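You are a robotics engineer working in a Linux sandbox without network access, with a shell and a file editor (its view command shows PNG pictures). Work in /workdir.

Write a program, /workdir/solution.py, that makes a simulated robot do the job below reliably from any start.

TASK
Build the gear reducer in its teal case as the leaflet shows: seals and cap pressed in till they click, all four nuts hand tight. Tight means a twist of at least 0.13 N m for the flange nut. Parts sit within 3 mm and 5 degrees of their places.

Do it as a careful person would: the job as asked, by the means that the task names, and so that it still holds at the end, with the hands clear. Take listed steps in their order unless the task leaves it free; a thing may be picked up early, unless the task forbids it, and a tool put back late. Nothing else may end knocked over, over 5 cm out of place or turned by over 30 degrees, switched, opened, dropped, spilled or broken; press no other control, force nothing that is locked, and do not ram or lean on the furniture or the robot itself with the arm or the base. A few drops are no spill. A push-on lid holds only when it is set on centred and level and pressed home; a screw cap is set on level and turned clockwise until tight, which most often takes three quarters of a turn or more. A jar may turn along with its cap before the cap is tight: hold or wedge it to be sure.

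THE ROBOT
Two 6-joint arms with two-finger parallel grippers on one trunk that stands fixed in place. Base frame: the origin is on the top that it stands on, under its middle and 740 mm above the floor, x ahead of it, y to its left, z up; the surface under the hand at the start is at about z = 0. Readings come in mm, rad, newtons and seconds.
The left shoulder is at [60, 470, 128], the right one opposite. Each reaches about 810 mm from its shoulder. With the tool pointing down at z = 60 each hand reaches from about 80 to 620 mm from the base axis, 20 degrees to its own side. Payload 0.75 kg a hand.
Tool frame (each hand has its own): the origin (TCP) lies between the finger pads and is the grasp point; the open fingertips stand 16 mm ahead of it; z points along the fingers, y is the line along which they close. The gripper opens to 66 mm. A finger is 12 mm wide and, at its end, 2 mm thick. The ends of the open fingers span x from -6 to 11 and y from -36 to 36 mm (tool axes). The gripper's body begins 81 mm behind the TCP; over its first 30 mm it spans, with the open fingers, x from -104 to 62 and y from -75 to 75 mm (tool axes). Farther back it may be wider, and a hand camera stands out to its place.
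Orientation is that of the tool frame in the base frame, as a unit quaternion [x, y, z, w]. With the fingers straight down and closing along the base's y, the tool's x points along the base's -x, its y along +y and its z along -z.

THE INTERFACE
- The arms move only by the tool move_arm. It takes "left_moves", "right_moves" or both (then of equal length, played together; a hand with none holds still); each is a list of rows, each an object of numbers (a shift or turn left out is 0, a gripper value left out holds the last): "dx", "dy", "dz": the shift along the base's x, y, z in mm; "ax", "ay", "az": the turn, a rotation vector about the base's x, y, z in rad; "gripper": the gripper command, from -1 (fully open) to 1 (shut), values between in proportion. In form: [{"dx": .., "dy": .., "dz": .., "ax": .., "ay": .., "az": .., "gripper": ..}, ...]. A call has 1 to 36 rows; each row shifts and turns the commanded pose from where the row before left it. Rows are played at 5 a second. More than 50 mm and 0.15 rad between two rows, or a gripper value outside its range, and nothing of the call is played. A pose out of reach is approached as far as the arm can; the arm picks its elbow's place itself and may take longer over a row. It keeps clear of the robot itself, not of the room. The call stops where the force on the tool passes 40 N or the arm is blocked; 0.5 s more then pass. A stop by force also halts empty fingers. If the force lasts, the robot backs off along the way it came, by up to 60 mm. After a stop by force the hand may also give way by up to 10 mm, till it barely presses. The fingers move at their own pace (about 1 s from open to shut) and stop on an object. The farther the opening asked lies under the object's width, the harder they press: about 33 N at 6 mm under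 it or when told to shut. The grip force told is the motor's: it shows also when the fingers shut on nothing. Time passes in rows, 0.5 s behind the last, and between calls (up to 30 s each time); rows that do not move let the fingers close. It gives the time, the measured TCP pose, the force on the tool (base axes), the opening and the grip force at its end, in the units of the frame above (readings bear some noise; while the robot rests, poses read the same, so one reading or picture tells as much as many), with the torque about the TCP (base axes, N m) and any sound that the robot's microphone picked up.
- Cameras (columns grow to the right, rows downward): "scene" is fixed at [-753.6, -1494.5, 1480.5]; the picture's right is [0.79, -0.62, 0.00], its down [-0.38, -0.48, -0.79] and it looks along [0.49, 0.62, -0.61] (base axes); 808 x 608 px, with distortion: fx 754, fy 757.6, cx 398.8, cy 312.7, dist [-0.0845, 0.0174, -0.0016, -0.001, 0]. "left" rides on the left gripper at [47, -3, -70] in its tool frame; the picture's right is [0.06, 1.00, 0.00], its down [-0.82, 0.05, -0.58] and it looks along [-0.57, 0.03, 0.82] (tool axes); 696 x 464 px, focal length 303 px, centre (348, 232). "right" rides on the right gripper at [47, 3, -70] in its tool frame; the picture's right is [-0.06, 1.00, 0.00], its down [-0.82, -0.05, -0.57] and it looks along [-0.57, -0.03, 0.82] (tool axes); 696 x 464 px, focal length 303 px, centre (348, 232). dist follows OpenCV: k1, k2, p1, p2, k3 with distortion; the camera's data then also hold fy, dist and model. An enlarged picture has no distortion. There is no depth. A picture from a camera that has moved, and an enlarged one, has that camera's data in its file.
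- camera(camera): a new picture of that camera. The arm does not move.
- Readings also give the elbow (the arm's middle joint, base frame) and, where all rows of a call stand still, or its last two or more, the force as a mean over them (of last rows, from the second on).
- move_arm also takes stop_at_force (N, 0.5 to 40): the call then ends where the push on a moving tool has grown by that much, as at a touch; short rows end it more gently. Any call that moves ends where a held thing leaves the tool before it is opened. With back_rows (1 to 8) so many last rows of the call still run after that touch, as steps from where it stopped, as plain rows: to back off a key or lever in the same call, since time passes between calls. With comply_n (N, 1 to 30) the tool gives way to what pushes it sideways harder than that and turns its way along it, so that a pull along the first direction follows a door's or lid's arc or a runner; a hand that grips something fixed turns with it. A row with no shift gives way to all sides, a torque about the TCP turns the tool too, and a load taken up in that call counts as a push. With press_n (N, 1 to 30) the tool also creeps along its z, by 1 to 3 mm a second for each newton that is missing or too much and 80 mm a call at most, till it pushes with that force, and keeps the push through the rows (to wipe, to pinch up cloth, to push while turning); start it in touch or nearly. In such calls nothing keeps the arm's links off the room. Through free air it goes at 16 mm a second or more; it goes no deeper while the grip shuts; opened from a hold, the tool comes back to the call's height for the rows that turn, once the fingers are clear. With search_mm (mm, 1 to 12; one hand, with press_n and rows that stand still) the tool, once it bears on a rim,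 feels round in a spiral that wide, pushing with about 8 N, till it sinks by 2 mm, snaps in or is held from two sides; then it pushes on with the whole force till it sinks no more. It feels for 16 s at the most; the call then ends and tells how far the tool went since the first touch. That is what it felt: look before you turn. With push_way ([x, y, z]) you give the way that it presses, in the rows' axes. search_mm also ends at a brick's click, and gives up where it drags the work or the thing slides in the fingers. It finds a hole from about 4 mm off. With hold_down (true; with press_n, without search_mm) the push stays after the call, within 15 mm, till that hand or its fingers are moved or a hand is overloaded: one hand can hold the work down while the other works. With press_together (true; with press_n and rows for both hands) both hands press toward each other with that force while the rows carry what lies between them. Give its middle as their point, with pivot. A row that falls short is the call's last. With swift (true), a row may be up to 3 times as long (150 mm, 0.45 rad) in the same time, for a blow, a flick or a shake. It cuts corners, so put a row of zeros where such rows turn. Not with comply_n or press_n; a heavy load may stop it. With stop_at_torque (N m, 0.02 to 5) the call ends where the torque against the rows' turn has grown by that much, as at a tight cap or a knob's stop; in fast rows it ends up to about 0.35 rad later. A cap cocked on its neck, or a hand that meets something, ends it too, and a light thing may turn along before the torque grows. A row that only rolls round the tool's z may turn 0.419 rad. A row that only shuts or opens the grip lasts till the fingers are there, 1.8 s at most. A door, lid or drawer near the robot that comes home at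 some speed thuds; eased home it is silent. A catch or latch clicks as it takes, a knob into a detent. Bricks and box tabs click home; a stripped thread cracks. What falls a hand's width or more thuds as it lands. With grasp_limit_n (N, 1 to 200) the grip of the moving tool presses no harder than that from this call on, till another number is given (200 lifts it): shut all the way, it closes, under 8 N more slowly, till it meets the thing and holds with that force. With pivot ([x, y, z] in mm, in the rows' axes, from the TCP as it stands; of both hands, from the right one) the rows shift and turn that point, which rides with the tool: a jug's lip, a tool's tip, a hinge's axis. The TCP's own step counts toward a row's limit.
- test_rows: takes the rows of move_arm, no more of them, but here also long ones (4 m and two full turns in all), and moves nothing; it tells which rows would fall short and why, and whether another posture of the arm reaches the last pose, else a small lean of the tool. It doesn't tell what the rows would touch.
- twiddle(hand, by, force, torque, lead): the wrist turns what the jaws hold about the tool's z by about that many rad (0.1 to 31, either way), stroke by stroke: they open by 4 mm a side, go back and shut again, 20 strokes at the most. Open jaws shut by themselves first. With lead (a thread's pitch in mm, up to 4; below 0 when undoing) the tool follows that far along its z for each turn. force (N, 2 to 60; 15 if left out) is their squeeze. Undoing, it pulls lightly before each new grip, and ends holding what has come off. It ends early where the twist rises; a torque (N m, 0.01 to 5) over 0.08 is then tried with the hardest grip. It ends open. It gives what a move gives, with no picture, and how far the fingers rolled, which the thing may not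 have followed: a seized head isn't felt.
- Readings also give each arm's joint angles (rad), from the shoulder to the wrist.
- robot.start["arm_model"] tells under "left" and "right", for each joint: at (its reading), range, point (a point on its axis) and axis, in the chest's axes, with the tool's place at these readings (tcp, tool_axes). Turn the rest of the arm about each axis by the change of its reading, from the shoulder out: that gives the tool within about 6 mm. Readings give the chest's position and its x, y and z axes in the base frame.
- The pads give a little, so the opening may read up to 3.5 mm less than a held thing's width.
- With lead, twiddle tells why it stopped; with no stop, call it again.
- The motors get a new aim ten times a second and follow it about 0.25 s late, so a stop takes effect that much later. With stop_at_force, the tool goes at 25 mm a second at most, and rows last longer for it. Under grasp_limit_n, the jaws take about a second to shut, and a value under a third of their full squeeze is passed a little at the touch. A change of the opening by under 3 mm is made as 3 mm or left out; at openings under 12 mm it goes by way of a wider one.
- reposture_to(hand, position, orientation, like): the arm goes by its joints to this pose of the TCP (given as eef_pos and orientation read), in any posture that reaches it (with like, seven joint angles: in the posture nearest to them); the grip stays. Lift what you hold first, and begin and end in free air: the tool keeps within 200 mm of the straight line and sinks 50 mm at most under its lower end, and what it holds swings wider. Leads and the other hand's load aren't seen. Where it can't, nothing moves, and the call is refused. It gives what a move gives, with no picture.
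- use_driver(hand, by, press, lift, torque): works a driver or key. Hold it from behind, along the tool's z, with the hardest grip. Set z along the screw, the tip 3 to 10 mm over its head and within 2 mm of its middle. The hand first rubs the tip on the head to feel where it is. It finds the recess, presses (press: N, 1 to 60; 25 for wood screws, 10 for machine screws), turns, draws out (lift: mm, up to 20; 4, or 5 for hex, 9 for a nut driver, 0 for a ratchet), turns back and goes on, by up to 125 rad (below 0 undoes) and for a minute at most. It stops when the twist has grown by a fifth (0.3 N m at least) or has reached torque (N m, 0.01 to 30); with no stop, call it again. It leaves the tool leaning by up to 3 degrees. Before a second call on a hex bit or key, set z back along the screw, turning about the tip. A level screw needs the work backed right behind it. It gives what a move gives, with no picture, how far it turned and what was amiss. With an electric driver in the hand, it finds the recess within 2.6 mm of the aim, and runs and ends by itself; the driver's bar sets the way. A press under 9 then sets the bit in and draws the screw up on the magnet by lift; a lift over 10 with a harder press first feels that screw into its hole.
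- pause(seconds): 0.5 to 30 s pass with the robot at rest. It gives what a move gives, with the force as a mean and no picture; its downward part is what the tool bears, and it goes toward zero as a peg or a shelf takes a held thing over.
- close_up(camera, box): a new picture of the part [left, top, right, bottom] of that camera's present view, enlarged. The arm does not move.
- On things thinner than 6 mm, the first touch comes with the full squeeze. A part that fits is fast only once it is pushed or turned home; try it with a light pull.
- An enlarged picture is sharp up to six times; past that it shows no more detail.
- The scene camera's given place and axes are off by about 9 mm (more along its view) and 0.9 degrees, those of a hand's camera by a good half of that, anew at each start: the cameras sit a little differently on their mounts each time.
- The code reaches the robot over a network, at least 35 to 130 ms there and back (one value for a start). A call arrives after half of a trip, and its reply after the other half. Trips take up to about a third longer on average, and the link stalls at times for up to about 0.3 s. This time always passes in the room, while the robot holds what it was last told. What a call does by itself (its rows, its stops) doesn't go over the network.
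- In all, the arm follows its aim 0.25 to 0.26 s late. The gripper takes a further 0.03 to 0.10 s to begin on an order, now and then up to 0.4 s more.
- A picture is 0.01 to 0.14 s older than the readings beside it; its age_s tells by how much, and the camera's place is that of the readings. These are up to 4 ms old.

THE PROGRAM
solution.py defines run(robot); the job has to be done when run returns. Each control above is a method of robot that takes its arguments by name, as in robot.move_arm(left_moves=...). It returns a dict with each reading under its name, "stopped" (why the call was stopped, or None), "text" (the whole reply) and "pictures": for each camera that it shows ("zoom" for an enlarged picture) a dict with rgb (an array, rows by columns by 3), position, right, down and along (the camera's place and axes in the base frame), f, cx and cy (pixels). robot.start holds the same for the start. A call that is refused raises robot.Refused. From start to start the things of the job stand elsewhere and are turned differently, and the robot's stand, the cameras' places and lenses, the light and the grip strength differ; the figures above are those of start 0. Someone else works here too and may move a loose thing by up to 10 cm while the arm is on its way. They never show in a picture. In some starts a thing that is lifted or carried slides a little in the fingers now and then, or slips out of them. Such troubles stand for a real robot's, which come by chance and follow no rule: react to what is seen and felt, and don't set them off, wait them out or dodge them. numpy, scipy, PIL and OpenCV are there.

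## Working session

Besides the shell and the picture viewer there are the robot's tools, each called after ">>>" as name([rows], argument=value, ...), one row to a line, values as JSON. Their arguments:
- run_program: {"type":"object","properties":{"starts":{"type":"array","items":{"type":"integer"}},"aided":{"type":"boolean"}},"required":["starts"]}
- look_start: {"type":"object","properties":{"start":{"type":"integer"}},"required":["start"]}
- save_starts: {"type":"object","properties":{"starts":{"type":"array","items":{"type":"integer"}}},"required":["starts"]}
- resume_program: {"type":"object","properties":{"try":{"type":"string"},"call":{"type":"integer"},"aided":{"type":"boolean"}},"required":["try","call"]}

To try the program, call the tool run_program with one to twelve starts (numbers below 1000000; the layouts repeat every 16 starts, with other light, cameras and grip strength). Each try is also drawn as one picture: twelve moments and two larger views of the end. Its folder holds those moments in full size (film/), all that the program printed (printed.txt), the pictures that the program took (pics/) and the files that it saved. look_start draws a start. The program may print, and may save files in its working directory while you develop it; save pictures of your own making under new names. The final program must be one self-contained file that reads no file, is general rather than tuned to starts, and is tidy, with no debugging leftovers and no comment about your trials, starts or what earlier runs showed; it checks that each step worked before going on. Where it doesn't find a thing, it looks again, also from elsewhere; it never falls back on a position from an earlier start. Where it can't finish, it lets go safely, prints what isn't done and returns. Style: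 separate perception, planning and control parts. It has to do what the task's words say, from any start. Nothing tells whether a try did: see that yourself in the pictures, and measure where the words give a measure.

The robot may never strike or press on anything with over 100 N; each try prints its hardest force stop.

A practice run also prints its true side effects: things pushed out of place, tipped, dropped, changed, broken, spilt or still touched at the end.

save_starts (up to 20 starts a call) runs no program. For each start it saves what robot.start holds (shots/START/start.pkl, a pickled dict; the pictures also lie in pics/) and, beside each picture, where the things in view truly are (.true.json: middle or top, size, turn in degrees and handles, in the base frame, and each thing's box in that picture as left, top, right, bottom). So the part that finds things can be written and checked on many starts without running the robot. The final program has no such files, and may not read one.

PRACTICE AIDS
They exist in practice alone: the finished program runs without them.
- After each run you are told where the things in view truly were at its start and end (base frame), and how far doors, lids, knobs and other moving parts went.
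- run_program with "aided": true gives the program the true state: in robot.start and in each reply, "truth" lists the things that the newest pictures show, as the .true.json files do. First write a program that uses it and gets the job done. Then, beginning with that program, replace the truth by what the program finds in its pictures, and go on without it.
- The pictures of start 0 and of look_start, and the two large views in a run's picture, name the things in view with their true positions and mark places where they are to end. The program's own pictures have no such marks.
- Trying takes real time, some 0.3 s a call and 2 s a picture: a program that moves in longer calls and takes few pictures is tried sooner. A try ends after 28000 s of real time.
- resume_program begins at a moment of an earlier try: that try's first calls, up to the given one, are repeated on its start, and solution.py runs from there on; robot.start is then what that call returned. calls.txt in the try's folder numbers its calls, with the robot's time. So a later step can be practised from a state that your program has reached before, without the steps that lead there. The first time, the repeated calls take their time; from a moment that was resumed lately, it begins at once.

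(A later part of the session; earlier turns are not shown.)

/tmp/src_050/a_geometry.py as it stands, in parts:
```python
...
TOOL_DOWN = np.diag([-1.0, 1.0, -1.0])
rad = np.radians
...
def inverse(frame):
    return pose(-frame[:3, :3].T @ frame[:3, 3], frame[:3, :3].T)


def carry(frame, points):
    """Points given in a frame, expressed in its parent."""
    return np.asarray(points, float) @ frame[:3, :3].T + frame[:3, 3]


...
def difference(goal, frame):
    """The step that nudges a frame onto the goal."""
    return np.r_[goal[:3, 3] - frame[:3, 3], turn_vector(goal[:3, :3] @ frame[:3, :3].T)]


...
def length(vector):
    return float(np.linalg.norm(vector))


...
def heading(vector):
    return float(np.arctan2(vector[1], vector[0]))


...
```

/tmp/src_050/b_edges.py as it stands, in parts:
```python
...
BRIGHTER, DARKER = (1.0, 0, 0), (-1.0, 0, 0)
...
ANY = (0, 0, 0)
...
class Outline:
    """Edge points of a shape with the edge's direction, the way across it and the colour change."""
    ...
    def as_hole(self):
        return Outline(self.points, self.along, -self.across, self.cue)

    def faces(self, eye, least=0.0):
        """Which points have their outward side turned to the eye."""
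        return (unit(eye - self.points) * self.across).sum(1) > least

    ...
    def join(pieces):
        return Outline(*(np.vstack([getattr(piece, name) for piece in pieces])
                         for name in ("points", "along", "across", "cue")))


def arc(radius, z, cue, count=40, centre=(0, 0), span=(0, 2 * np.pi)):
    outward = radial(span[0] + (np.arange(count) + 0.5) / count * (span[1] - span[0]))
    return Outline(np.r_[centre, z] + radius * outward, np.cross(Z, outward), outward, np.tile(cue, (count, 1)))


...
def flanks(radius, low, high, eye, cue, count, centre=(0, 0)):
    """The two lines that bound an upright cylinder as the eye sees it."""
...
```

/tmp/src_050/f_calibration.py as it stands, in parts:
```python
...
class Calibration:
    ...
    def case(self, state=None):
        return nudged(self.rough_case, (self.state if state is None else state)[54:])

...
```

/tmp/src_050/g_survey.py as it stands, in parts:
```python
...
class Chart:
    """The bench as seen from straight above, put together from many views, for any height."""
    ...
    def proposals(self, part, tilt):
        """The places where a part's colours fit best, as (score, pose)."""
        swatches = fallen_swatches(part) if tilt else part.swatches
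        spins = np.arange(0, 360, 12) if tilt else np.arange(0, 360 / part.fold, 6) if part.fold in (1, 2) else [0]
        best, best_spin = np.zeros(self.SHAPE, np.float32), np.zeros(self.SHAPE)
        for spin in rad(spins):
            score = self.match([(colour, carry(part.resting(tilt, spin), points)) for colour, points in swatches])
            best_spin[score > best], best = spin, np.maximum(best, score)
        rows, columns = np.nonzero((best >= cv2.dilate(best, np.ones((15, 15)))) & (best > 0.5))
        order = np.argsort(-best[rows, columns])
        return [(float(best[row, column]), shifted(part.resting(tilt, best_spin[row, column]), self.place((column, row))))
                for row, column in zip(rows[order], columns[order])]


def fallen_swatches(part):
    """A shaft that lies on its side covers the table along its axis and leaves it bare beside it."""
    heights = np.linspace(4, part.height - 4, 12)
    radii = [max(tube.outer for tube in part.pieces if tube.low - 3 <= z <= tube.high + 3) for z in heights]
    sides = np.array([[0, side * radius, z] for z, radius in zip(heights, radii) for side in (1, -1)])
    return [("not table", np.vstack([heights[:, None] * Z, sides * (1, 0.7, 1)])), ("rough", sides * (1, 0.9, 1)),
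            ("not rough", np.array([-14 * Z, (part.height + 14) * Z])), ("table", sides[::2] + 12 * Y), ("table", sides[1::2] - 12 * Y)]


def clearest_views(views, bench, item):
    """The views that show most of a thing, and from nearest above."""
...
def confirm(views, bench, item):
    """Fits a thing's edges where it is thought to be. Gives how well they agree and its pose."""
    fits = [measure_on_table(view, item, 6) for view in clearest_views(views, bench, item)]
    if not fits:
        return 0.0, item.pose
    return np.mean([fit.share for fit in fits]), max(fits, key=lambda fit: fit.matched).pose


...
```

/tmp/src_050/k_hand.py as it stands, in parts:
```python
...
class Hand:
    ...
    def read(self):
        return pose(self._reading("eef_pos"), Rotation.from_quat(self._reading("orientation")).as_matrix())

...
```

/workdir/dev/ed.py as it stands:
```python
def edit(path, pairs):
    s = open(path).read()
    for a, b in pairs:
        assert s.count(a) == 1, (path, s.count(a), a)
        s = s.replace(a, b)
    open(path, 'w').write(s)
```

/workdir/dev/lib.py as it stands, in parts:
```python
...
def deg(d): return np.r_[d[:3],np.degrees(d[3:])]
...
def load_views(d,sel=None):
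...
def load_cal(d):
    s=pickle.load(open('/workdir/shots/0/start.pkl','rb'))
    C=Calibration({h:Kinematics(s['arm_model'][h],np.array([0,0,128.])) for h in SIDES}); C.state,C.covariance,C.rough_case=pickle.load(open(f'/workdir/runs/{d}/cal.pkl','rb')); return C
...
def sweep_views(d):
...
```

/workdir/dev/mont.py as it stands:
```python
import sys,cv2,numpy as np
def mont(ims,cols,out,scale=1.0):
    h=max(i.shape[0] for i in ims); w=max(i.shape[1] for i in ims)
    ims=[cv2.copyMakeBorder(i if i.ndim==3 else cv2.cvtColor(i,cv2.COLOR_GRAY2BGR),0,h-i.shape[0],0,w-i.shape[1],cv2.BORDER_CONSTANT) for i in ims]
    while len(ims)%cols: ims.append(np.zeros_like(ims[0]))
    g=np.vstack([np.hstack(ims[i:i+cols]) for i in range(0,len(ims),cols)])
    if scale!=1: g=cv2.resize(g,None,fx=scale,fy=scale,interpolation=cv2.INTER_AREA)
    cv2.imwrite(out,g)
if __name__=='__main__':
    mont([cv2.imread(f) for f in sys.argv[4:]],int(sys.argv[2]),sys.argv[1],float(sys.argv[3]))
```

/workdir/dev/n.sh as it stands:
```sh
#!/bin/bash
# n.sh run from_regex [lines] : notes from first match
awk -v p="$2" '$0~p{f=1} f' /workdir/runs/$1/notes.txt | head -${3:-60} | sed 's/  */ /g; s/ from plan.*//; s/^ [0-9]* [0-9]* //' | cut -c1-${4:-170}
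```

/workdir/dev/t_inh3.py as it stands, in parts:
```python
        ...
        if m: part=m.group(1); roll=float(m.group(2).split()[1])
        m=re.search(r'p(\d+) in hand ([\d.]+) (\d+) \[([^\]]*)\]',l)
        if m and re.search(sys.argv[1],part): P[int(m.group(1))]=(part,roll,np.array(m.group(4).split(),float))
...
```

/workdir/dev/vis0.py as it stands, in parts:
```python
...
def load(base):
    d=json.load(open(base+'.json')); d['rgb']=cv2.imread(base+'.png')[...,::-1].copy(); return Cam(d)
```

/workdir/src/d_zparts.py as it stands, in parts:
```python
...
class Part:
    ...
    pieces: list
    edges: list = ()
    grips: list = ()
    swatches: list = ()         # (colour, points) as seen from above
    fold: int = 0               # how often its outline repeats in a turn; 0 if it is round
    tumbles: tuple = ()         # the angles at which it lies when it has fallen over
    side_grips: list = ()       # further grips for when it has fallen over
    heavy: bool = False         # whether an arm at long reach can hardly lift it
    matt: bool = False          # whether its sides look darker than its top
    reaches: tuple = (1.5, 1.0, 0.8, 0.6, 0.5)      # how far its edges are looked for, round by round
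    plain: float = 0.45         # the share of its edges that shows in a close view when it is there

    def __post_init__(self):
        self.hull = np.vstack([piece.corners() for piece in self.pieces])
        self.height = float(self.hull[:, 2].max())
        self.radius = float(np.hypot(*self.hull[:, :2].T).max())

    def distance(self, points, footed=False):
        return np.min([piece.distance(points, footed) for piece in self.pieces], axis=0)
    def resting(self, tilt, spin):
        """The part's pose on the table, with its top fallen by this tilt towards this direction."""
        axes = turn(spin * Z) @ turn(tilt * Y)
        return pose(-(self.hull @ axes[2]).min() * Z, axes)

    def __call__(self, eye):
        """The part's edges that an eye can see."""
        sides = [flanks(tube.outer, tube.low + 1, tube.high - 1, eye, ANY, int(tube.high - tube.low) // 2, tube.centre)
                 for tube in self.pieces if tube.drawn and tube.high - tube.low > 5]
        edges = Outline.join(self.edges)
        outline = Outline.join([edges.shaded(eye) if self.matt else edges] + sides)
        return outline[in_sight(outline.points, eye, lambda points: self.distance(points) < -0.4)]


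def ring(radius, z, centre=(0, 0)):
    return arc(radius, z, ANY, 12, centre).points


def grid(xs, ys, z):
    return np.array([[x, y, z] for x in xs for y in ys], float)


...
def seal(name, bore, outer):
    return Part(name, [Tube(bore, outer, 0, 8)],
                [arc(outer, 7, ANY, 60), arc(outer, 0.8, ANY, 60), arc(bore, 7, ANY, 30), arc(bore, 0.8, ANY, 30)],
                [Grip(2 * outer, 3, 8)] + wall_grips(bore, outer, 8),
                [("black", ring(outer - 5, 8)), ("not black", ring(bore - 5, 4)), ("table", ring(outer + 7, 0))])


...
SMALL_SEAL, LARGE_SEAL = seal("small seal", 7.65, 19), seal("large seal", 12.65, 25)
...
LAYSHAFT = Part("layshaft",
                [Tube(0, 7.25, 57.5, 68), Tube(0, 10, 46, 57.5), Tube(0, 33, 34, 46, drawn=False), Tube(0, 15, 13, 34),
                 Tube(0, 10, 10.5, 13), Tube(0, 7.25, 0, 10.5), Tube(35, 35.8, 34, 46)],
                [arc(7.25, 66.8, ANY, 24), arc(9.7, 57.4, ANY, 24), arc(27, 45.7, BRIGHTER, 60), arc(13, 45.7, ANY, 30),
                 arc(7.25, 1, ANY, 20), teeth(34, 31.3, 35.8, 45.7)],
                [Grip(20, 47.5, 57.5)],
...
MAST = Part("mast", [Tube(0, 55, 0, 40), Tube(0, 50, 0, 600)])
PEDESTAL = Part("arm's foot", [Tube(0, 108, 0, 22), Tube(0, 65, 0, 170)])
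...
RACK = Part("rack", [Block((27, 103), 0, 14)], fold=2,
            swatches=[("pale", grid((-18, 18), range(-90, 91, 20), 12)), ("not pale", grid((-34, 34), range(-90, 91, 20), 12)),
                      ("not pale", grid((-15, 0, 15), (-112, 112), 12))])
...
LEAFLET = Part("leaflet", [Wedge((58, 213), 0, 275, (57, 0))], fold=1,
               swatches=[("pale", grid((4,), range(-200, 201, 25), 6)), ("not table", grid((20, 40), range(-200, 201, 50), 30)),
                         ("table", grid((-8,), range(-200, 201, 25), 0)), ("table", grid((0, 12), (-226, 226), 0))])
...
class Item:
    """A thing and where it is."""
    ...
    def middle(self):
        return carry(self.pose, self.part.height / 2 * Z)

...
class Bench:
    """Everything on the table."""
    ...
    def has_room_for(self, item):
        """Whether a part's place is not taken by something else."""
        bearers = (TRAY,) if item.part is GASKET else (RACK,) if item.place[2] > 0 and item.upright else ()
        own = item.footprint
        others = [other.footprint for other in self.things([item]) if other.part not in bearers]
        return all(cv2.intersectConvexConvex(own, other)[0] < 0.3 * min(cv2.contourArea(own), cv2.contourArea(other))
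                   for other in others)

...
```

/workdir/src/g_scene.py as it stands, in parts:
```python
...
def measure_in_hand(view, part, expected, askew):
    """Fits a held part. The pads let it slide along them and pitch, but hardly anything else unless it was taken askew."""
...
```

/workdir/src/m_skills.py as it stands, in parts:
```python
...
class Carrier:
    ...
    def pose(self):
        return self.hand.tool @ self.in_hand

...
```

View /workdir/pics/a.png

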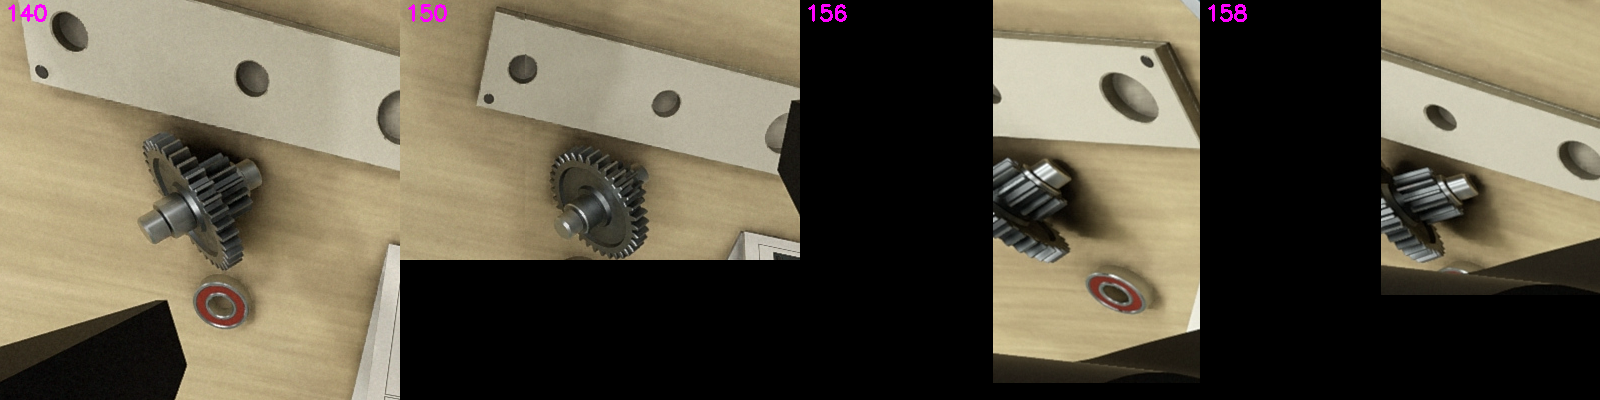

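```bash
cd /workdir; cat > /tmp/t57.py <<'E'
exec(open('/workdir/dev/lib.py').read())
for lo,hi in ((138,164),(170,196),(202,228)):
    V=load_views('050_start57',lambda e:lo<e['n']<=hi)
    C=load_cal('050_start57')
    B=Bench(C.case(),[Item(MAST, pose([-10, 0, 0])), Item(PEDESTAL, pose([60, 470, 0])), Item(PEDESTAL, pose([60, -470, 0]))])
    chart=Chart(V)
    for part in (RACK, LEAFLET): B.fixtures += [Item(part, frame) for _, frame in chart.proposals(part, 0)[:1]]
    for tilt in (0,rad(50)):
        for k,(s,F) in enumerate(chart.proposals(LAYSHAFT,tilt)[:60]):
            it=Item(LAYSHAFT,F)
            if length(it.middle[:2]-(510,-255))<45:
                sh,p=confirm(V,B,it)
                print(lo,round(np.degrees(tilt)),k,round(s,2),it.middle,round(np.degrees(heading(F[:3,2]))),B.has_room_for(it),round(sh,2),Item(LAYSHAFT,p).middle,round(np.degrees(heading(p[:3,2]))),[v.e['n'] for v in clearest_views(V,B,it)])
E
python /tmp/t57.py
```

```text
138 50 21 0.72 [ 524.57 -245.36   27.36] -132 True 0.35 [ 520.65 -240.93   27.37] -132 [140, 150]
138 50 22 0.72 [ 519.48 -247.42   27.36] -12 True 0.29 [ 515.23 -244.71   27.29] -4 [140, 150]
138 50 23 0.72 [ 500.21 -248.59   27.36] -156 True 0.3 [ 503.88 -242.5    27.45] -155 [140, 150]
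138 50 27 0.71 [ 498.21 -263.41   27.36] 156 True 0.31 [ 504.61 -261.52   27.15] 156 [150, 140]
138 50 28 0.71 [ 509.43 -246.64   27.36] 48 True 0.32 [ 503.62 -255.04   27.16] 44 [140, 150]
170 50 25 0.7 [ 500.05 -264.     27.36] 0 True 0.3 [ 498.97 -257.09   27.32] -7 [192, 194, 182]
170 50 26 0.7 [ 526.57 -249.36   27.36] -132 True 0.33 [ 521.43 -241.4    27.1 ] -128 [192, 194, 182]
170 50 34 0.69 [ 518.05 -246.     27.36] 0 True 0.31 [ 514.21 -247.32   27.35] 9 [192, 194, 182]
170 50 39 0.68 [ 499.95 -264.     27.36] 180 True 0.3 [ 505.73 -268.93   27.32] 179 [194, 192, 182]
170 50 40 0.68 [ 515.43 -256.64   27.36] 48 True 0.33 [ 510.29 -258.35   27.28] 45 [194, 192, 182]
202 50 16 0.72 [ 503.48 -264.58   27.36] 12 True 0.3 [ 497.04 -266.28   27.14] 20 [228, 226, 214]
202 50 17 0.72 [ 524.93 -235.31   27.36] -144 True 0.31 [ 518.62 -237.17   27.64] -140 [228, 214]
202 50 28 0.7 [ 498.52 -262.58   27.36] 168 True 0.31 [ 501.56 -261.62   27.41] 168 [228, 214, 224]
202 50 29 0.7 [ 514.05 -244.     27.36] 0 True 0.28 [ 509.72 -251.13   27.36] 0 [228]
202 50 35 0.68 [ 522.72 -231.9    27.36] -84 True 0.21 [ 529.16 -235.56   27.32] -92 [228]
202 50 41 0.68 [ 517.43 -256.64   27.36] 48 True 0.32 [ 517.14 -256.63   27.46] 49 [228, 226]
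```

```bash
cd /workdir; ls -d runs/*start3 runs/*start19 runs/*start51 runs/*start67 runs/*start35; cat > /tmp/t57.py <<'E'
exec(open('/workdir/dev/lib.py').read())
import os
cases=[('050_start57',138,164,(510,-255)),('050_start57',170,196,(510,-255)),('050_start57',202,228,(510,-255)),('050_start57',234,260,(510,-255)),('050_start67',None,None,(564,-378)),('048_start51',None,None,None)]
def variants():
    rest=LAYSHAFT.resting(rad(50),0); back=inverse(rest)
    mid=carry(rest,34*Z)*(1,1,0)
    def ground(xy): return carry(back,np.c_[np.array(xy,float),np.zeros(len(xy))]+mid)
    up=arc(15,0,ANY,5,span=(np.pi-1.2,np.pi+1.2)).points
    face=np.vstack([ring(22,46)])
    rim=ring(34,44)
    small=np.vstack([up+z*Z for z in (16,24)])
    stub=np.array([[-7,0,3],[-7,0,8],[-7,0,62],[0,0,68],[-10,0,54]])
    tab=ground([(0,46),(0,-46),(20,42),(20,-42),(32,24),(32,-24),(42,0),(-28,32),(-28,-32),(-40,16),(-40,-16),(-44,0)])
    yield 'old',fallen_swatches0(LAYSHAFT)
    yield 'a',[("not table",np.vstack([face,small,stub])),("rough",rim),("rough",small),("table",tab)]
    yield 'b',[("not table",np.vstack([face,stub])),("grey",rim),("rough",rim),("rough",small),("not rough",tab)]
    yield 'c',[("not table",np.vstack([face,stub])),("rough",rim),("rough",small),("not rough",tab),("table",tab)]
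    yield 'd',[("not table",face),("grey",np.vstack([rim,small])),("rough",np.vstack([rim,small,stub])),("not rough",tab),("table",tab)]
fallen_swatches0=fallen_swatches
for d,lo,hi,at in cases:
    if lo: V=load_views(d,lambda e:lo<e['n']<=hi and e['wide']); C=load_cal(d)
    else: C,V=sweep_views(d)
    if at is None: at=next(t['centre'][:2] for v in V for t in v.e['truth'] if t['name']=='layshaft gear')
    B=Bench(C.case(),[Item(MAST, pose([-10, 0, 0])), Item(PEDESTAL, pose([60, 470, 0])), Item(PEDESTAL, pose([60, -470, 0]))])
    chart=Chart(V); print(d,lo,at)
    for name,sw in variants():
        fallen_swatches=lambda p:sw
        P=chart.proposals(LAYSHAFT,rad(50)); o=[]; k=0
        for s,F in P[:60]:
            it=Item(LAYSHAFT,F)
            if not B.has_room_for(it): continue
            k+=1
            if length(it.middle[:2]-at)<25 and len(o)<2:
                sh,p=confirm(V,B,it); o.append('#%d %.2f %s %d -> %.2f %d'%(k,s,(it.middle[:2]-at).round(),np.degrees(heading(F[:3,2])),sh,np.degrees(heading(p[:3,2]))))
        print('  ',name,' | '.join(o))
E
python /tmp/t57.py
```

```text
runs/007_start3
runs/008_start3
runs/009_start3
runs/010_start3
runs/028_start19
runs/043_start19
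runs/048_start51
runs/050_start67
050_start57 138 (510, -255)
   old #22 0.72 [15. 10.] -131 -> 0.35 -132 | #23 0.72 [9. 8.] -12 -> 0.29 -4
   a #1 0.80 [-1.  2.] -59 -> 0.70 -61 | #15 0.65 [-7. -8.] 48 -> 0.33 55
   b #9 0.76 [-3.  0.] -59 -> 0.71 -61
   c #1 0.81 [-1.  2.] -59 -> 0.70 -61 | #9 0.70 [-7. -8.] 48 -> 0.33 55
   d #7 0.70 [-3.  0.] -59 -> 0.71 -61 | #13 0.69 [4. 7.] 0 -> 0.29 5
050_start57 170 (510, -255)
   old #23 0.70 [-10.  -9.] 0 -> 0.30 -7 | #24 0.70 [17.  6.] -131 -> 0.33 -127
   a #1 0.79 [-1.  2.] -59 -> 0.69 -60 | #4 0.70 [11.  2.] -120 -> 0.33 -111
   b #17 0.72 [-5.  0.] -59 -> 0.68 -60
   c #1 0.81 [-1.  2.] -59 -> 0.69 -60 | #8 0.71 [11.  2.] -120 -> 0.33 -111
   d #16 0.68 [-1.  0.] -59 -> 0.68 -60 | #30 0.66 [9. 7.] 96 -> 0.31 103
050_start57 202 (510, -255)
   old #16 0.72 [ -7. -10.] 12 -> 0.30 19 | #17 0.72 [15. 20.] -144 -> 0.31 -140
   a #1 0.76 [-3.  0.] -59 -> 0.64 -60 | #14 0.66 [-3.  2.] 132 -> 0.37 123
   b #9 0.74 [-5.  0.] -59 -> 0.64 -60 | #30 0.65 [-15.   0.] 48 -> 0.32 52
   c #1 0.79 [-3.  0.] -59 -> 0.64 -60 | #8 0.70 [-3.  2.] 132 -> 0.37 123
   d #4 0.72 [-1. -2.] -59 -> 0.64 -62 | #18 0.67 [-3.  0.] 132 -> 0.38 123
050_start57 234 (510, -255)
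   old #16 0.71 [19.  8.] -120 -> 0.28 -116 | #17 0.70 [-10.  -7.] 0 -> 0.27 -7
   a #1 0.79 [-1.  0.] -59 -> 0.63 -60 | #14 0.65 [ -6. -12.] 24 -> 0.31 32
   b #15 0.73 [-5.  0.] -59 -> 0.63 -60
   c #1 0.81 [-1.  0.] -59 -> 0.63 -60 | #5 0.72 [10.  4.] -108 -> 0.34 -107
   d #9 0.69 [1. 2.] -59 -> 0.63 -60 | #23 0.66 [-5. -2.] 132 -> 0.36 136
050_start67 None (564, -378)
   old #4 0.81 [-2.  4.] 0 -> 0.51 -9 | #20 0.74 [11. 14.] -96 -> 0.28 -90
   a #6 0.75 [-1.  3.] -12 -> 0.56 -9 | #16 0.69 [9. 3.] -48 -> 0.25 -48
   b #7 0.74 [-3.  3.] -12 -> 0.56 -9
   c #4 0.77 [-1.  3.] -12 -> 0.56 -9 | #14 0.71 [9. 3.] -48 -> 0.25 -48
   d #1 0.75 [-1.  3.] -12 -> 0.56 -9 | #24 0.67 [2. 2.] 180 -> 0.27 179
048_start51 None [564.0, -378.0]
   old #4 0.82 [-5.  3.] -12 -> 0.64 -10 | #10 0.77 [ 9. 14.] -96 -> 0.30 -96
   a #1 0.80 [-2.  2.] 0 -> 0.66 -9 | #23 0.64 [-1. -3.] 144 -> 0.28 149
   b #2 0.78 [-5.  3.] -12 -> 0.64 -10
   c #1 0.82 [-2.  2.] 0 -> 0.66 -9 | #10 0.72 [ 1. -6.] 96 -> 0.28 89
   d #1 0.76 [-2.  2.] 0 -> 0.66 -9 | #19 0.68 [2. 2.] 180 -> 0.29 -177ls: cannot access 'runs/*start35': No such file or directory
```

```bash
cd /workdir; cat > /tmp/e4.py <<'E'
exec(open('/workdir/dev/ed.py').read())
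edit('/workdir/src/g_survey.py',[('''    """A shaft that lies on its side covers the table along its axis and leaves it bare beside it."""
''','''    """A shaft that lies on its side covers the table along its axis and leaves it bare beside it."""
    if part is LAYSHAFT:
        rest = part.resting(tilt, 0)
        beside = carry(inverse(rest), ring(45, 0, carry(rest, part.height / 2 * Z)[:2]))
        small_gear = np.vstack([arc(15, z, ANY, 5, span=np.pi + np.array([-1.2, 1.2])).points for z in (16, 24)])
        return [("not table", np.vstack([ring(22, 46), grid((-7,), (0,), 3), grid((-7,), (0,), 62)])), ("rough", ring(34, 44)),
                ("rough", small_gear), ("not rough", beside), ("table", beside)]
'''),('def fallen_swatches(part):','def fallen_swatches(part, tilt):'),('fallen_swatches(part) if tilt','fallen_swatches(part, tilt) if tilt')])
E
python /tmp/e4.py; cat > dev/t_drop.py <<'E'
import re,glob,sys,pickle,numpy as np
for f in sorted(sum((glob.glob(f'/workdir/runs/{p}*/notes.txt') for p in sys.argv[1:]),[])):
    d=f.split('/')[-2]; L=open(f).read().split('\n'); part=None; last=''
    for i,l in enumerate(L):
        m=re.search(r'PLAN ([a-z ]+) \[([^\]]*)\]',l)
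        if m: part=m.group(1); frm=m.group(2); nin=0
        if 'in hand' in l: nin+=1
        if 'left the tool' in l or ('TROUBLE' in l and 'between the fingers' in l):
            nxt=next((x for x in L[i:] if ' PLAN ' in x or 'CHECKPOINT' in x or 'GAVE' in x),'')
            print(d[1:].replace('_start','_'),part,'n%d'%nin,'thud' if 'thud' in l else '',re.sub(r'\s+',' ',frm),'->',re.sub(r'\s+',' ',nxt[20:110]))
E
python dev/t_drop.py 04 05
```

```text
43_16 nut n0  467.86 -72.4 99.13 ->  PLAN nut [468.63 -71.35 99.57] right 0.0 [12. 0. 30. 40.] 26 True
43_16 nut n0  468.63 -71.35 99.57 ->  PLAN nut [468.61 -71.39 99.6 ] right 0.0 [12. 0. 30. 40.] 26 True
43_16 nut n5  545.21 41.26 0.55 ->  PLAN nut [692.13 416.67 0.14] left 0.0 [ 20. 0. 30. 310.] 24 True
43_19 nut n0  471.14 -69.85 96.98 ->  PLAN nut [469.98 -70.58 99.34] right 0.0 [12. 0. 30. 40.] 26 True
43_28 sleeve n1 thud 134.14 47.59 -0.59 -> PLAN sleeve [409.66 -68.81 61.7 ] right 0.0 [ 0. 0. 80. 50.] 25 True
44_16 gasket n0  302.86 355.1 9.88 -> 
44_22 gasket n0  253.81 358.54 10.68 -> 
45_44 small bearing n1 thud  421.06 -484.18 -1.06 -> PLAN small bearing [ 235.8 -461.39 -0.99] right 0.0 [ 8. 0. 0. 50.] 35 True
48_49 sleeve n0  239.49 -54.88 -0.68 -> PLAN sleeve [240.58 -60.02 -0.93] right 0.0 [ 0. 0. 70. 50.] 33 True
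48_49 large bearing n1   197.85 -419.18 -0.23 -> PLAN large bearing [ 198.53 -420.97 -0.6 ] right 0.0 [-12. 0. 20. 140.] 33 True
48_49 small bearing n0   98.85 -189.21 -1.11 -> PLAN small bearing [ 84.5 -128.18 -1.2 ] right 0.0 [ 8. 0. 90. 50.] 35 True
48_54 hollow shaft n0  463.48 -70.51 -0.41 -> PLAN hollow shaft [463.21 -66.3 -0.61] right 0.0 [ 4. 0. 10. 50.] 36 True
50_54 large bearing n2   226.89 -237. -0.33 -> HECKPOINT layshaft's bearing in the case 103
50_54 cover n0  461.17 355.4 -1.17 -> PLAN cover [461.68 357.63 -1.23] left 0.0 [ 4. 0. -90. -90.] 35 True
50_57 layshaft n1 thud  572.22 -375.91 0.13 -> GAVE UP Hopeless('the layshaft could not be fitted')
50_61 input pinion n1 thud  193.01 -409.17 -0.53 -> PLAN input pinion [ 222.09 -214.45 21.91] left 0.0 [ -55. 0. -177.36 70. ] 11 
50_67 wheel n1  169.46 71.57 1.01 -> PLAN wheel [176.87 67.85 1.98] right 0.0 [ 0. 0. 320. 320.] 39 True
50_67 small bearing n1 thud  328.59 -431.95 -0.28 -> PLAN small bearing [ 365.58 -281.2 -0.44] right 0.0 [ 8. 0. 30. 50.] 35 True
```

```bash
cd /workdir; ls dev; cat dev/t_ly.py | head -40
```

```text
__pycache__
an_id.py
an_id2.py
an_id3.py
an_id4.py
an_play.py
an_play2.py
an_settle.py
an_step.py
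an_step2.py
an_step3.py
b.sh
bench_16.pkl
bench_17.pkl
bench_18.pkl
bench_19.pkl
bench_20.pkl
bench_21.pkl
bench_22.pkl
bench_23.pkl
bench_24.pkl
bench_26.pkl
bench_27.pkl
bench_28.pkl
blib.py
build.sh
cal1.pkl
cal3.pkl
cal6.pkl
case_g.pkl
casefit.py
devtools.py
ed.py
err1.pkl
err1.py
err2.py
err3.pkl
err4.py
exp1.py
exp2.py
exp3.py
exp4.py
exp5.py
exp6.py
exp7.py
exp_body.py
exp_id.py
exp_mast.py
exp_nut.py
exp_parts.py
exp_pinch.py
exp_play.py
exp_reach.py
exp_settle.py
exp_step.py
lib.py
mont.py
multi.py
n.sh
nutviews.pkl
rect.py
refine.py
resume.txt
short.py
show.py
showlog.py
t_bias.py
t_c53.py
t_cal.py
t_case.py
t_chart.py
t_col.py
t_cover.py
t_crop.py
t_dbg.py
t_drop.py
t_finger.py
t_gask.py
t_heavy.py
t_inh.py
t_inh2.py
t_inh3.py
t_insp.py
t_key.py
t_key2.py
t_key3.py
t_lean.py
t_ly.py
t_mast.py
t_nut.py
t_nut2.py
t_nut3.py
t_nut4.py
t_plan.py
t_self.py
t_sight.py
t_surv.py
t_wheel.py
t_wheel2.py
t_wheel3.py
t_wheel4.py
t_wk.py
t_zerr.py
tri.py
truth.py
vis0.py
xlib.py
exec(open('/workdir/dev/lib.py').read())
d='048_start54'
F={}
with open(f'/workdir/runs/{d}/fits.pkl','rb') as f:
    while True:
        try: e=pickle.load(f)
        except EOFError: break
        if e[1]=='input pinion' and (e[0] not in F or e[2]>F[e[0]][2]): F[e[0]]=e
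for v in load_views(d,lambda e:e['n'] in (152,153,157,202,241)):
    t=time.time(); f=measure_on_table(v,Item(PINION,F[v.e['n']][4]),9); print(v.e['n'],F[v.e['n']][3],f.share,time.time()-t)
```

```bash
cd /workdir; cat dev/t_insp.py; cat > /tmp/e5.py <<'E'
exec(open('/workdir/dev/ed.py').read())
edit('/workdir/src/d_zparts.py',[('''    matt: bool = False          # whether its sides look darker than its top
''','''    matt: bool = False          # whether its sides look darker than its top
    black: bool = False         # whether only its silhouette shows
'''),('''        sides = [flanks(tube.outer, tube.low + 1, tube.high - 1, eye, ANY, int(tube.high - tube.low) // 2, tube.centre)
                 for tube in self.pieces if tube.drawn and tube.high - tube.low > 5]
        edges = Outline.join(self.edges)
''','''        cue = BRIGHTER if self.black else ANY
        sides = [flanks(tube.outer, tube.low + 1, tube.high - 1, eye, cue, int(tube.high - tube.low) // 2, tube.centre)
                 for tube in self.pieces if tube.drawn and tube.high - tube.low > 5]
        edges = Outline.join(self.edges)
        if self.black:
            edges = edges[edges.faces(eye) == (edges.points[:, 2] < self.height / 2)]
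'''),('''                [arc(outer, 7, ANY, 60), arc(outer, 0.8, ANY, 60), arc(bore, 7, ANY, 30), arc(bore, 0.8, ANY, 30)],
''','''                [edge for z in (7, 0.8) for edge in (arc(outer, z, BRIGHTER, 60), arc(bore, z, BRIGHTER, 30).as_hole())],
'''),('''("table", ring(outer + 7, 0))])''','''("table", ring(outer + 7, 0))], black=True)''')])
E
python /tmp/e5.py; rm -f pics/a.png; (python dev/t_sight.py 'seal' 045 048 050 > /tmp/o2.txt 2>&1 &) ; sleep 1; python dev/t_inh3.py 'seal' 045 048 050; cat /tmp/o2.txt
```

```text
exec(open('/workdir/dev/lib.py').read())
import re
names=[s.name for s in STEPS]
for d in sys.argv[1:]:
    K={}
    for l in open(f'/workdir/runs/{d}/notes.txt'):
        m=re.search(r' p(\d+) INSPECT ([a-z ]+) ([0-9.]+) \d+ \[(.*)\]',l)
        if m: K[int(m.group(1))]=(float(m.group(3)),np.array(m.group(4).split(),float))
    for v in load_views(d,lambda e:e['n'] in K):
        k=names.index(v.e['tag']); case=v.e['case']
        if STEPS[k].part is NUT: continue
        B=Bench(case,[]); B.fitted=[Item(s.part,case@s.seat.pose) for s in STEPS[:k+1]]; it=B.fitted[-1]; t=time.time()
        f=measure_on_case(v,it.part,B.uncovered(it),it.pose,STEPS[k].seat.entry); new=deg(difference(f.pose,it.pose)); s0,old=K[v.e['n']]
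        dz=abs(new-old)
        if dz[:2].max()>1.2 or dz[2]>1.5 or dz[3:5].max()>2 or f.share<s0-.04 or time.time()-t>3: print(d[-2:],v.e['n'],v.e['tag'],s0,round(f.share,2),old[:5].round(1),new[:5].round(1),round(time.time()-t,1))
45_32 232 large seal old 74 0.60 3.2 | new 56 0.67 0.8 [-0.3  0.1  0.4 -0.1 -0.8 -0.1]
48_47 202 small seal old 54 0.50 1.5 | new 25 0.64 5.8 [-1.2 -0.2 -1.6 -0.  10.6  0.2]
48_47 203 small seal old 64 0.50 5.6 | new 15 0.68 8.1 [ 0.1 -0.1 -2.7 -0.  17.1  0.1]
48_47 204 small seal old 81 0.62 8.0 | new 29 0.60 14.7 [-10.3   1.6  -3.    0.  -16.7  -0.2]
48_51 219 large seal old 81 0.65 3.9 | new 59 0.69 1.3 [-0.5 -0.2  1.1 -0.2  0.1 -0.1]
50_58 228 small seal old 66 0.58 1.7 | new 64 0.91 7.6 [  0.4  -0.   -3.9   0.3 -10.1  -0.2]
small seal 77 share old [0.54 0.77 0.84] new [0.64 0.69 0.77] move old [1.   2.55] new [1.4  2.04]
large seal 71 share old [0.59 0.61 0.65] new [0.62 0.63 0.73] move old [1.08 3.93] new [1.68 3.9 ]
9.974925994873047
45_46 233 large seal old 0 0.00 | new 0 0.00 [ 0. -0.  0.  0.  0.  0.]
45_46 260 large seal old 0 0.00 | new 0 0.00 [-0.  0. -0.  0.  0.  0.]
50_54 218 small seal old 65 0.49 | new 21 0.23 [  8.9  -7.6   2.2   3.7 -19.4  -0. ]
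50_54 219 small seal old 68 0.53 | new 29 0.30 [ 1.6 -1.7 -0.4 -0.7  1.1 -8.2]
50_54 220 small seal old 73 0.59 | new 29 0.30 [ 1.6 -2.4  2.6 13.8 -0.4  0. ]
50_61 317 large seal old 0 0.00 | new 0 0.00 [ 2.5 18.   0.   0.   0.   0. ]
small seal 49 share old [0.53 0.92 0.96] new [0.3  0.93 0.96] move [0.03 0.06]
large seal 51 share old [0.   0.85 0.94] new [0.   0.95 0.99] move [0.03 0.05]
6.973398923873901
```

```bash
cd /workdir; sed -i 's/        if STEPS\[k\].part is NUT: continue/        if not re.search(os.environ.get("P","."),v.e["tag"]) or STEPS[k].part is NUT: continue/; s/^import re/import re,os/' dev/t_insp.py; P=seal python dev/t_insp.py $(cd runs; ls -d 045* 048* 050*); grep -n "p233 \|p260 " runs/045_start46/notes.txt | cut -c1-200; grep -n "p317 " runs/050_start61/notes.txt| cut -c1-200; dev/n.sh 050_start54 "CHECKPOINT small seal" 70 170 | cut -c11- | grep -v "  go\|  low\|case seen"
cat > /tmp/v2.py <<'E'
exec(open('/workdir/dev/lib.py').read())
import re,collections
R=collections.defaultdict(list)
for f in sorted(glob.glob('/workdir/runs/04[58]*/notes.txt')+glob.glob('/workdir/runs/050*/notes.txt')):
    d=f.split('/')[-2]; P={}; k=0
    for l in open(f):
        m=re.search(r'PLAN ([a-z ]+) \[',l)
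        if m: part=m.group(1); k=0; g=l
        m=re.search(r'p(\d+) in hand',l)
        if m and 'seal' in part and k<3: P[int(m.group(1))]=(part,g); k+=1
    F=collections.defaultdict(list)
    with open(f.replace('notes.txt','fits.pkl'),'rb') as h:
        while True:
            try: e=pickle.load(h)
            except EOFError: break
            if e[0] in P: F[e[0]].append(e[:5])
    for v in load_views(d,lambda e:e['n'] in P):
        name,g=P[v.e['n']]; part=SMALL_SEAL if 'small' in name else LARGE_SEAL; b=max(F[v.e['n']],key=lambda e:e[2])
        fit=measure_in_hand(v,part,b[4],False); fit=measure_in_hand(v,part,fit.pose,False)
        R[d,g,name].append(np.r_[deg(difference(inverse(v.tool)@fit.pose,inverse(v.tool)@b[4])),deg(difference(inverse(v.tool)@b[4],pose(axes=TOOL_DOWN)))[[0,1,2]],np.degrees(np.arcsin((inverse(v.tool)@b[4])[0,2])),deg(difference(inverse(v.tool)@fit.pose,pose(axes=TOOL_DOWN)))[[0,1,2]],np.degrees(np.arcsin((inverse(v.tool)@fit.pose)[0,2]))])
for name in ('small seal','large seal'):
    L=[np.array(x) for k,x in R.items() if k[2]==name and len(x)==3]
    A=np.vstack(L); print(name,'new-old mean',A[:,:6].mean(0),'sd',A[:,:6].std(0))
    D=np.vstack([np.diff(x,axis=0) for x in L]); print(' step old',np.median(abs(D[:,6:10]),axis=0),np.percentile(abs(D[:,6:10]),90,axis=0),' new',np.median(abs(D[:,10:14]),axis=0),np.percentile(abs(D[:,10:14]),90,axis=0))
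E
python /tmp/v2.py
```

```text
32 214 small seal 0.76 0.48 [-0.3  0.5  3.1  0.1  0.2] [ 0.1  0.2  0.6 -0.8  1.6] 0.8
32 235 large seal 0.77 0.61 [-0.2  0.3  3.4 -0.5  0.5] [-0.8 -0.6  4.8  1.   2.2] 0.7
33 183 small seal 0.8 0.57 [-0.4 -0.2  3.5 -0.1 -0. ] [ 0.2  0.2  1.7 -1.5  1.8] 0.9
33 204 large seal 0.74 0.53 [-0.6  0.1  3.4  3.3 -0.7] [-0.6 -0.6  1.8  1.5  2.2] 0.8
39 192 small seal 0.82 0.51 [ 0.4  0.6  2.3 -0.3  0.1] [-0.4  1.7  5.6  9.   2.1] 0.9
39 214 large seal 0.69 0.63 [-0.5 -0.2  4.5  4.8  0.7] [-0.7 -1.3  5.4 -1.4  2.2] 0.8
43 199 small seal 0.81 0.66 [-0.   0.5  3.   0.   0.1] [0.1 0.5 3.3 1.5 0.7] 1.0
43 246 large seal 0.86 0.65 [-0.   0.6  3.5 -0.3  0.1] [-0.7 -0.6  4.4 -1.8  1.4] 0.8
44 210 small seal 0.75 0.59 [-0.2  0.2  3.4  0.4  0.3] [ 0.1 -0.   4.4  3.6  0.4] 0.9
44 231 large seal 0.79 0.69 [ 0.   0.5  2.2  3.5 -3.6] [-0.1 -0.1  2.9 -2.1 -0.5] 0.8
46 214 small seal 0.76 0.57 [-0.1  0.1  2.6 -3.2 -5.4] [-0.5 -0.1  3.8 -1.4  3.6] 1.0
46 292 large seal 0.78 0.85 [ 0.2 -0.5  0.4 -0.4 -0.2] [-5.9 -3.8  9.9  0.1  0.1] 0.7
46 295 large seal 0.66 0.64 [ -0.   -0.4  -1.6 -12.6 -12.2] [  0.8  -2.4   8.9 -11.3  -2.7] 0.8
46 298 large seal 0.69 0.68 [-6.6 -3.5 11.4 -2.   1. ] [  0.6  -2.8  10.6 -10.   -2.6] 0.6
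46 333 large seal 0.64 0.6 [ 0.   0.3  1.9 13.5  3.6] [ 0.4 -0.6  0.7  4.9 -7.3] 0.9
36 187 small seal 0.8 0.48 [-0.4 -0.2  3.7 -0.3  0.1] [ 0.1  0.1  2.1 -0.8  1.3] 1.0
36 208 large seal 0.78 0.7 [-0.3  0.5  3.1  2.4 -1.5] [-1.  -0.6  5.2 -1.8  1.9] 0.7
46 246 small seal 0.76 0.63 [-0.2 -0.3  2.9  4.3 -4.3] [-1.   0.9  5.3  4.7  3.3] 0.8
46 270 large seal 0.68 0.69 [-0.4 -0.1  4.3  2.2  1.3] [-1.5 -0.8  7.4 -1.9  5.5] 0.8
47 206 small seal 0.79 0.49 [ 0.5 -0.2  6.6 -7.8 -9. ] [-0.1 -0.3  6.8 -0.  -2.2] 1.0
47 227 large seal 0.76 0.56 [-0.1  0.3  2.7  1.8 -0.8] [-0.  -0.5  1.8 -1.7 -2.4] 0.8
48 192 small seal 0.87 0.46 [-0.2  0.5  2.8  0.2  0.3] [-0.1  0.2  0.9  0.1  0.2] 0.9
48 214 large seal 0.69 0.5 [-0.2  0.2  2.8  2.2 -1.7] [ 0.2  0.   2.3 -7.3  4.9] 0.8
49 278 small seal 0.8 0.64 [ 0.2 -0.1  2.8  0.3  0.7] [-1.1  0.9  5.1  3.2  3. ] 0.9
49 299 large seal 0.85 0.68 [-0.2  0.6  3.  -0.3  0.1] [-0.5 -0.1  2.3  0.   1.5] 0.6
50 189 small seal 0.76 0.64 [ 0.5 -0.2  2.8 -4.3 -7.4] [-1.1  0.9  5.   5.8  3.6] 1.0
50 213 large seal 0.89 0.58 [-0.   0.4  2.8  0.2  0.4] [-0.4 -0.7  2.9 -2.4 -1.1] 0.7
51 201 small seal 0.8 0.59 [-0.8 -0.   3.4 -0.1 -0.2] [-0.7 -1.   3.2 -2.2  3.7] 0.9
51 223 large seal 0.7 0.69 [-0.6 -0.3  4.5  0.4 -3.9] [-0.6 -1.4  5.  -2.1  1.1] 0.8
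56 182 small seal 0.79 0.63 [0.3 0.1 3.4 0.6 0.6] [-0.9  0.9  5.   3.   1.8] 1.0
56 203 large seal 0.69 0.68 [-0.8 -0.5  6.1  1.4 -1.7] [-0.8 -1.4  6.3 -2.5  2.3] 0.8
38 212 small seal 0.73 0.61 [-0.8  1.4  7.  -2.9 -1.3] [-0.3  0.3  2.7  2.2 -0.1] 1.0
38 234 large seal 0.71 0.64 [-0.2 -0.2  3.7  6.1  0.8] [-0.7 -1.4  5.4 -1.9  3.2] 0.8
53 183 small seal 0.77 0.61 [ 0.1 -0.4  2.6  4.4 -3.2] [-0.8 -0.1  4.   2.6  0.7] 0.9
53 204 large seal 0.78 0.6 [-0.1  0.5  2.4  4.2 -1.9] [-0.3 -0.2  2.1 -0.1  0. ] 0.7
54 217 small seal 0.76 0.66 [-4.7  7.  27.8 -0.5  0.2] [-1.3  1.   5.6  3.9  6.1] 0.9
54 222 small seal 0.76 0.6 [-0.2  0.9  4.5 -1.9 -7.1] [-0.4  1.2  4.7  8.7  0.5] 0.8
54 243 large seal 0.7 0.67 [-0.5 -0.2  5.   3.3  2.3] [-0.2 -1.1  5.6 -3.7  1.6] 0.6
55 195 small seal 0.8 0.48 [-0.6  0.   3.7 -0.2  0. ] [-0.6  0.4  2.  -0.3 -1.6] 0.8
55 217 large seal 0.67 0.74 [0.  0.5 3.5 2.2 0.7] [-0.4 -0.2  3.5 -1.   0.8] 0.7
58 230 small seal 0.75 0.6 [  0.4   0.9   4.1  -5.  -12.7] [-1.7  1.1  5.6  3.1  7.5] 0.9
58 252 large seal 0.77 0.49 [-0.4  0.3  2.8 -0.3  0.3] [-0.5 -0.3  1.7  0.8  0.1] 0.8
59 202 small seal 0.76 0.63 [ 0.2 -0.3  3.2 -2.1 -0.2] [-1.5  1.2  5.6  1.6  4.2] 0.9
59 224 large seal 0.68 0.65 [-0.4 -0.2  4.4  4.2  0.6] [-0.5 -0.4  4.7 -0.5  1.6] 0.7
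60 185 small seal 0.82 0.59 [-0.2 -0.   3.5 -0.2 -0. ] [ 0.1 -0.3  2.  -1.8  2.1] 0.8
60 207 large seal 0.71 0.7 [-1.2 -0.8  6.2  0.4 -1.1] [-0.7 -0.9  4.8 -1.8  2.4] 0.7
61 304 small seal 0.78 0.64 [-1.2  1.4  7.2 -1.8 -1. ] [-1.4  2.1  8.1  6.1  6.4] 0.9
61 352 large seal 0.65 0.72 [-0.1  0.5  2.7  7.3 -0.8] [-1.7 -0.9  5.3 -2.4  3.1] 0.7
67 256 small seal 0.81 0.65 [-0.2 -0.2  4.  -0.2  0.1] [-1.  -0.6  4.1 -3.6  0.6] 0.8
67 279 large seal 0.7 0.74 [-1.2 -0.7  6.4  0.2 -0.7] [-0.5 -1.   5.3 -2.4  1.5] 0.7
483:1844  980 c758 p233 sight large seal 0.0 [ 0. -0. -0.  0.  0.  0.]
484:1844  980 c758 p233 TROUBLE Missing('the large seal is not where it was')
485:1845  981 c759 p233   >> None right hand out of reach, approached as far as the arm can: row 1 (row 1: the arm is stretched; short by 32.0 mm and 0.07 rad)
495:1908 1024 c804 p260 sight large seal 0.0 [-0.  0.  0.  0.  0.  0.]
496:1908 1024 c804 p260 TROUBLE Missing('the large seal is not where it was')
497:1911 1029 c805 p260   >> None right hand out of reach, approached as far as the arm can: row 19 (row 19: the arm is stretched; short by 8.0 mm and 0.017 rad)
487:2071 1242 c885 p317 sight large seal 0.0 [ 3.84 -7.44  0.    0.    0.    0.  ]
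488:2071 1242 c885 p317 TROUBLE Missing('the large seal is not where it was')
612 p208 CHECKPOINT small seal 612
612 p208 PLAN small seal [166.17 -92.06 0.42] left 0.0 [ 4. 0. 280. 300.] 33 True
615 p209 sight small seal 0.96 [ 0.53 -2.41 0.5 -0.12 -0.02 -0. ]
618 p210 sight small seal 0.93 [ 0.05 0.11 -0.06 -0.07 0. -0.01]
620 p210 at grasp [-0.32 0.82 -0.55 -0.32 -0.28 -0.21]
621 p210 gripped 35.2 38
623 p211 in hand 0.75 79 [-1.37 0.33 1.84 -0.05 -1.29 -0.06] [-2.61 0.32 -0.85 0.06 -0.85 -0.47]
625 p212 in hand 0.86 91 [-0.1 -0.34 0.52 0.05 -1. 0.15] [-2.71 -0.02 -0.33 0.11 -1.85 -0.32]
627 p213 go 51.5 [0. 0.] [-3.5 5.5 45.96 0.5 0.15 -0.06] [ 3.1 -5.3 0.4]
628 p214 in hand 0.81 86 [-0.22 0.34 0.12 -0.16 -0.39 -0.13] [-2.93 0.32 -0.21 -0.05 -2.25 -0.45]
630 p215 go 44.5 [0. 0.] [-0.1 0.22 50.19 -0.5 0.05 -0.2 ] [-3.4 4.3 -2.4]
631 p215 go 39.5 [0. 0.] [ 1.29 0.78 40.84 -0.17 -0.28 0.3 ] [0.2 0. 1.5]
632 p215 low 32.0 [0. 0.] [-0.38 0.14 29.5 -0.06 -0.08 0.05] [ 1. -2.7 2.7] 1.2
633 p215 low 3.3 [0. 0.] [-0.92 -0.08 2.19 -0.66 -0.39 -0.1 ] [ 2.5 -3.5 12.1] 10.6
633 p215 ENTERED 0
639 p217 INSPECT small seal 0.76 79 [-4.72 6.95 27.75 -0.49 0.25 -0. ]
639 p217 TRUTH small oil seal [-4. 43.] t0 y163.0 z[88.0, 96.0]
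639 p217 PLAN small seal [359.24 47.88 114.28] left 0.0 [ 0. 0. 290. 300.] 35 True
642 p218 sight small seal 0.49 [-3.35 -0.55 -2.1 -3.68 19.39 0.02]
642 p218 PLAN small seal [355.89 47.33 112.17] left 0.0 [ 8. 0. 319.45 300. ] 30 True
645 p219 sight small seal 0.53 [ 1.48 -2.44 0.14 0.81 -1.02 -0.09]
648 p220 sight small seal 0.59 [ -0.62 0.65 -2.72 -13.77 0.37 0.07]
652 p220 at grasp [-0.17 1.52 0.91 -0.22 -0.12 0.14]
653 p220 gripped 15.7 38
659 p222 INSPECT small seal 0.76 85 [-0.16 0.88 4.53 -1.86 -7.1 0.01]
659 p222 TRUTH small oil seal [-4. 44.] t0 y161.0 z[88.0, 96.0]
664 p223 touched left 24 [ 0.26 -0.87 1.6 -0.34 -0.34 -0.2 ] [ 3. -5.9 1.9]
665 p223 bear 12.0 [ 1.4 -1.9 7.8] [364.64 38.03 112. ]
666 p223 bear 24.0 [-1.7 1.6 14.8] [364.69 37.92 111.86]
667 p223 >> None heard: snap
667 p223 bear 36.0 [-1.9 2.8 20.1] [364.73 37.72 110.58]
669 p223 CHECKPOINT cap 669
669 p223 PLAN cap [ 330. -331.88 0.04] right 0.0 [ 4. 0. 30. 60.] 33 True
673 p224 sight cap 0.95 [-1.04 0.53 -0.82 -0.04 0.03 -0. ]
676 p225 sight cap 0.94 [-0.29 0.16 0.16 -0.01 -0. 0. ]
679 p225 at grasp [-0.79 0.06 0.67 0.02 -0.04 0.04]
680 p225 gripped 36.2 38
682 p226 in hand 0.97 65 [ 0.31 -0.02 0.75 0.02 -0.95 -0. ] [-0.71 -0.02 0.99 0.02 -0.91 0.03]
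684 p227 in hand 0.91 60 [ 0.28 0.64 -0.41 -0.09 0.71 -0.07] [-0.43 0.62 0.58 -0.07 -0.2 -0.04]
686 p228 go 19.5 [0. 0.] [-1.69 -2.17 15.24 -0.29 0.32 0.45] [3.9 6.1 0.8]
687 p229 in hand 0.98 65 [ 0.2 -0.18 -0.9 0.23 0.21 -0.05] [-0.23 0.43 -0.32 0.16 0. -0.09]
689 p230 go 12.5 [0. 0.] [-0.19 -0.42 15.93 0.1 -0.18 0.19] [2.9 3.8 0.3]
690 p230 go 9.8 [0. 0.] [ 0.34 1.31 12.06 0.57 -0.3 -0.08] [4.1 6.3 0.2]
691 p230 go 3.8 [0. 0.] [-0.01 0.18 4.86 0.69 -0.49 -0.26] [4.2 5.3 0.6]
692 p231 in hand 0.97 64 [-0.23 -0.44 -0.02 0.06 -0.32 0. ] [-0.46 -0.01 -0.34 0.21 -0.31 -0.08]
692 p231 centre 0 0.5114670257288666 4.893020519864535
698 p233 INSPECT cap 0.96 74 [-0.15 -0.15 4.61 -1.36 0.6 0. ]
698 p233 TRUTH blind cap [-3. -5.] t0 y138.0 z[88.0, 96.0]
703 p234 >> None heard: snap
703 p234 touched right 16 [-0.01 0.22 0.89 -0.47 0.18 0.1 ] [ 1.8 2.1 14.2]
704 p234 CHECKPOINT large seal 704
704 p234 PLAN large seal [ 324.68 -216.26 -0.57] right 0.0 [ 0. 0. 40. 50.] 34 True
707 p235 sight large seal 0.96 [-2.22 0.28 0.33 0.06 -0.1 -0.01]
c710 p236 sight large seal 0.96 [ 0.14 0.31 0.15 0.03 -0.08 -0.02]
c716 p236 at grasp [-0.48 -1.76 -2.38 0.05 -0.18 -0.56]
c717 p236 gripped 46.7 50
c719 p237 in hand 0.76 93 [-1.77 0.03 1.9 -0.06 -2.19 -0.01] [-2.52 0.04 -0.2 -0.19 -2.17 -0.57]
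c721 p238 in hand 0.72 89 [ 0.17 0.37 0.98 -0.05 -0.79 -0.16] [-2.35 0.41 0.78 -0.24 -2.96 -0.73]
c723 p239 go 34.5 [0. 0.] [-3.2 -4.13 29.07 -0.48 -0.03 -0.26] [3.2 4.9 0.6]
c724 p240 in hand 0.67 83 [-0.17 -0.31 -0.31 0.07 -0.18 0.13] [-2.53 0.09 0.48 -0.17 -3.14 -0.6 ]
small seal new-old mean [-0.39 -0.02  0.88 -0.01 -1.46  0.03] sd [0.27 0.08 0.49 0.21 0.84 0.15]
 step old [0.25 0.16 0.45 0.3 ] [0.49 0.34 0.98 0.68]  new [0.19 0.18 0.2  0.15] [0.42 0.42 0.64 1.81]
large seal new-old mean [-0.43 -0.02  0.67 -0.18 -0.48 -0.05] sd [0.24 0.08 0.41 0.22 1.22 0.09]
 step old [0.19 0.13 0.32 0.68] [0.4  0.36 0.95 1.31]  new [0.21 0.19 0.22 0.32] [0.42 0.38 0.57 2.61]
```

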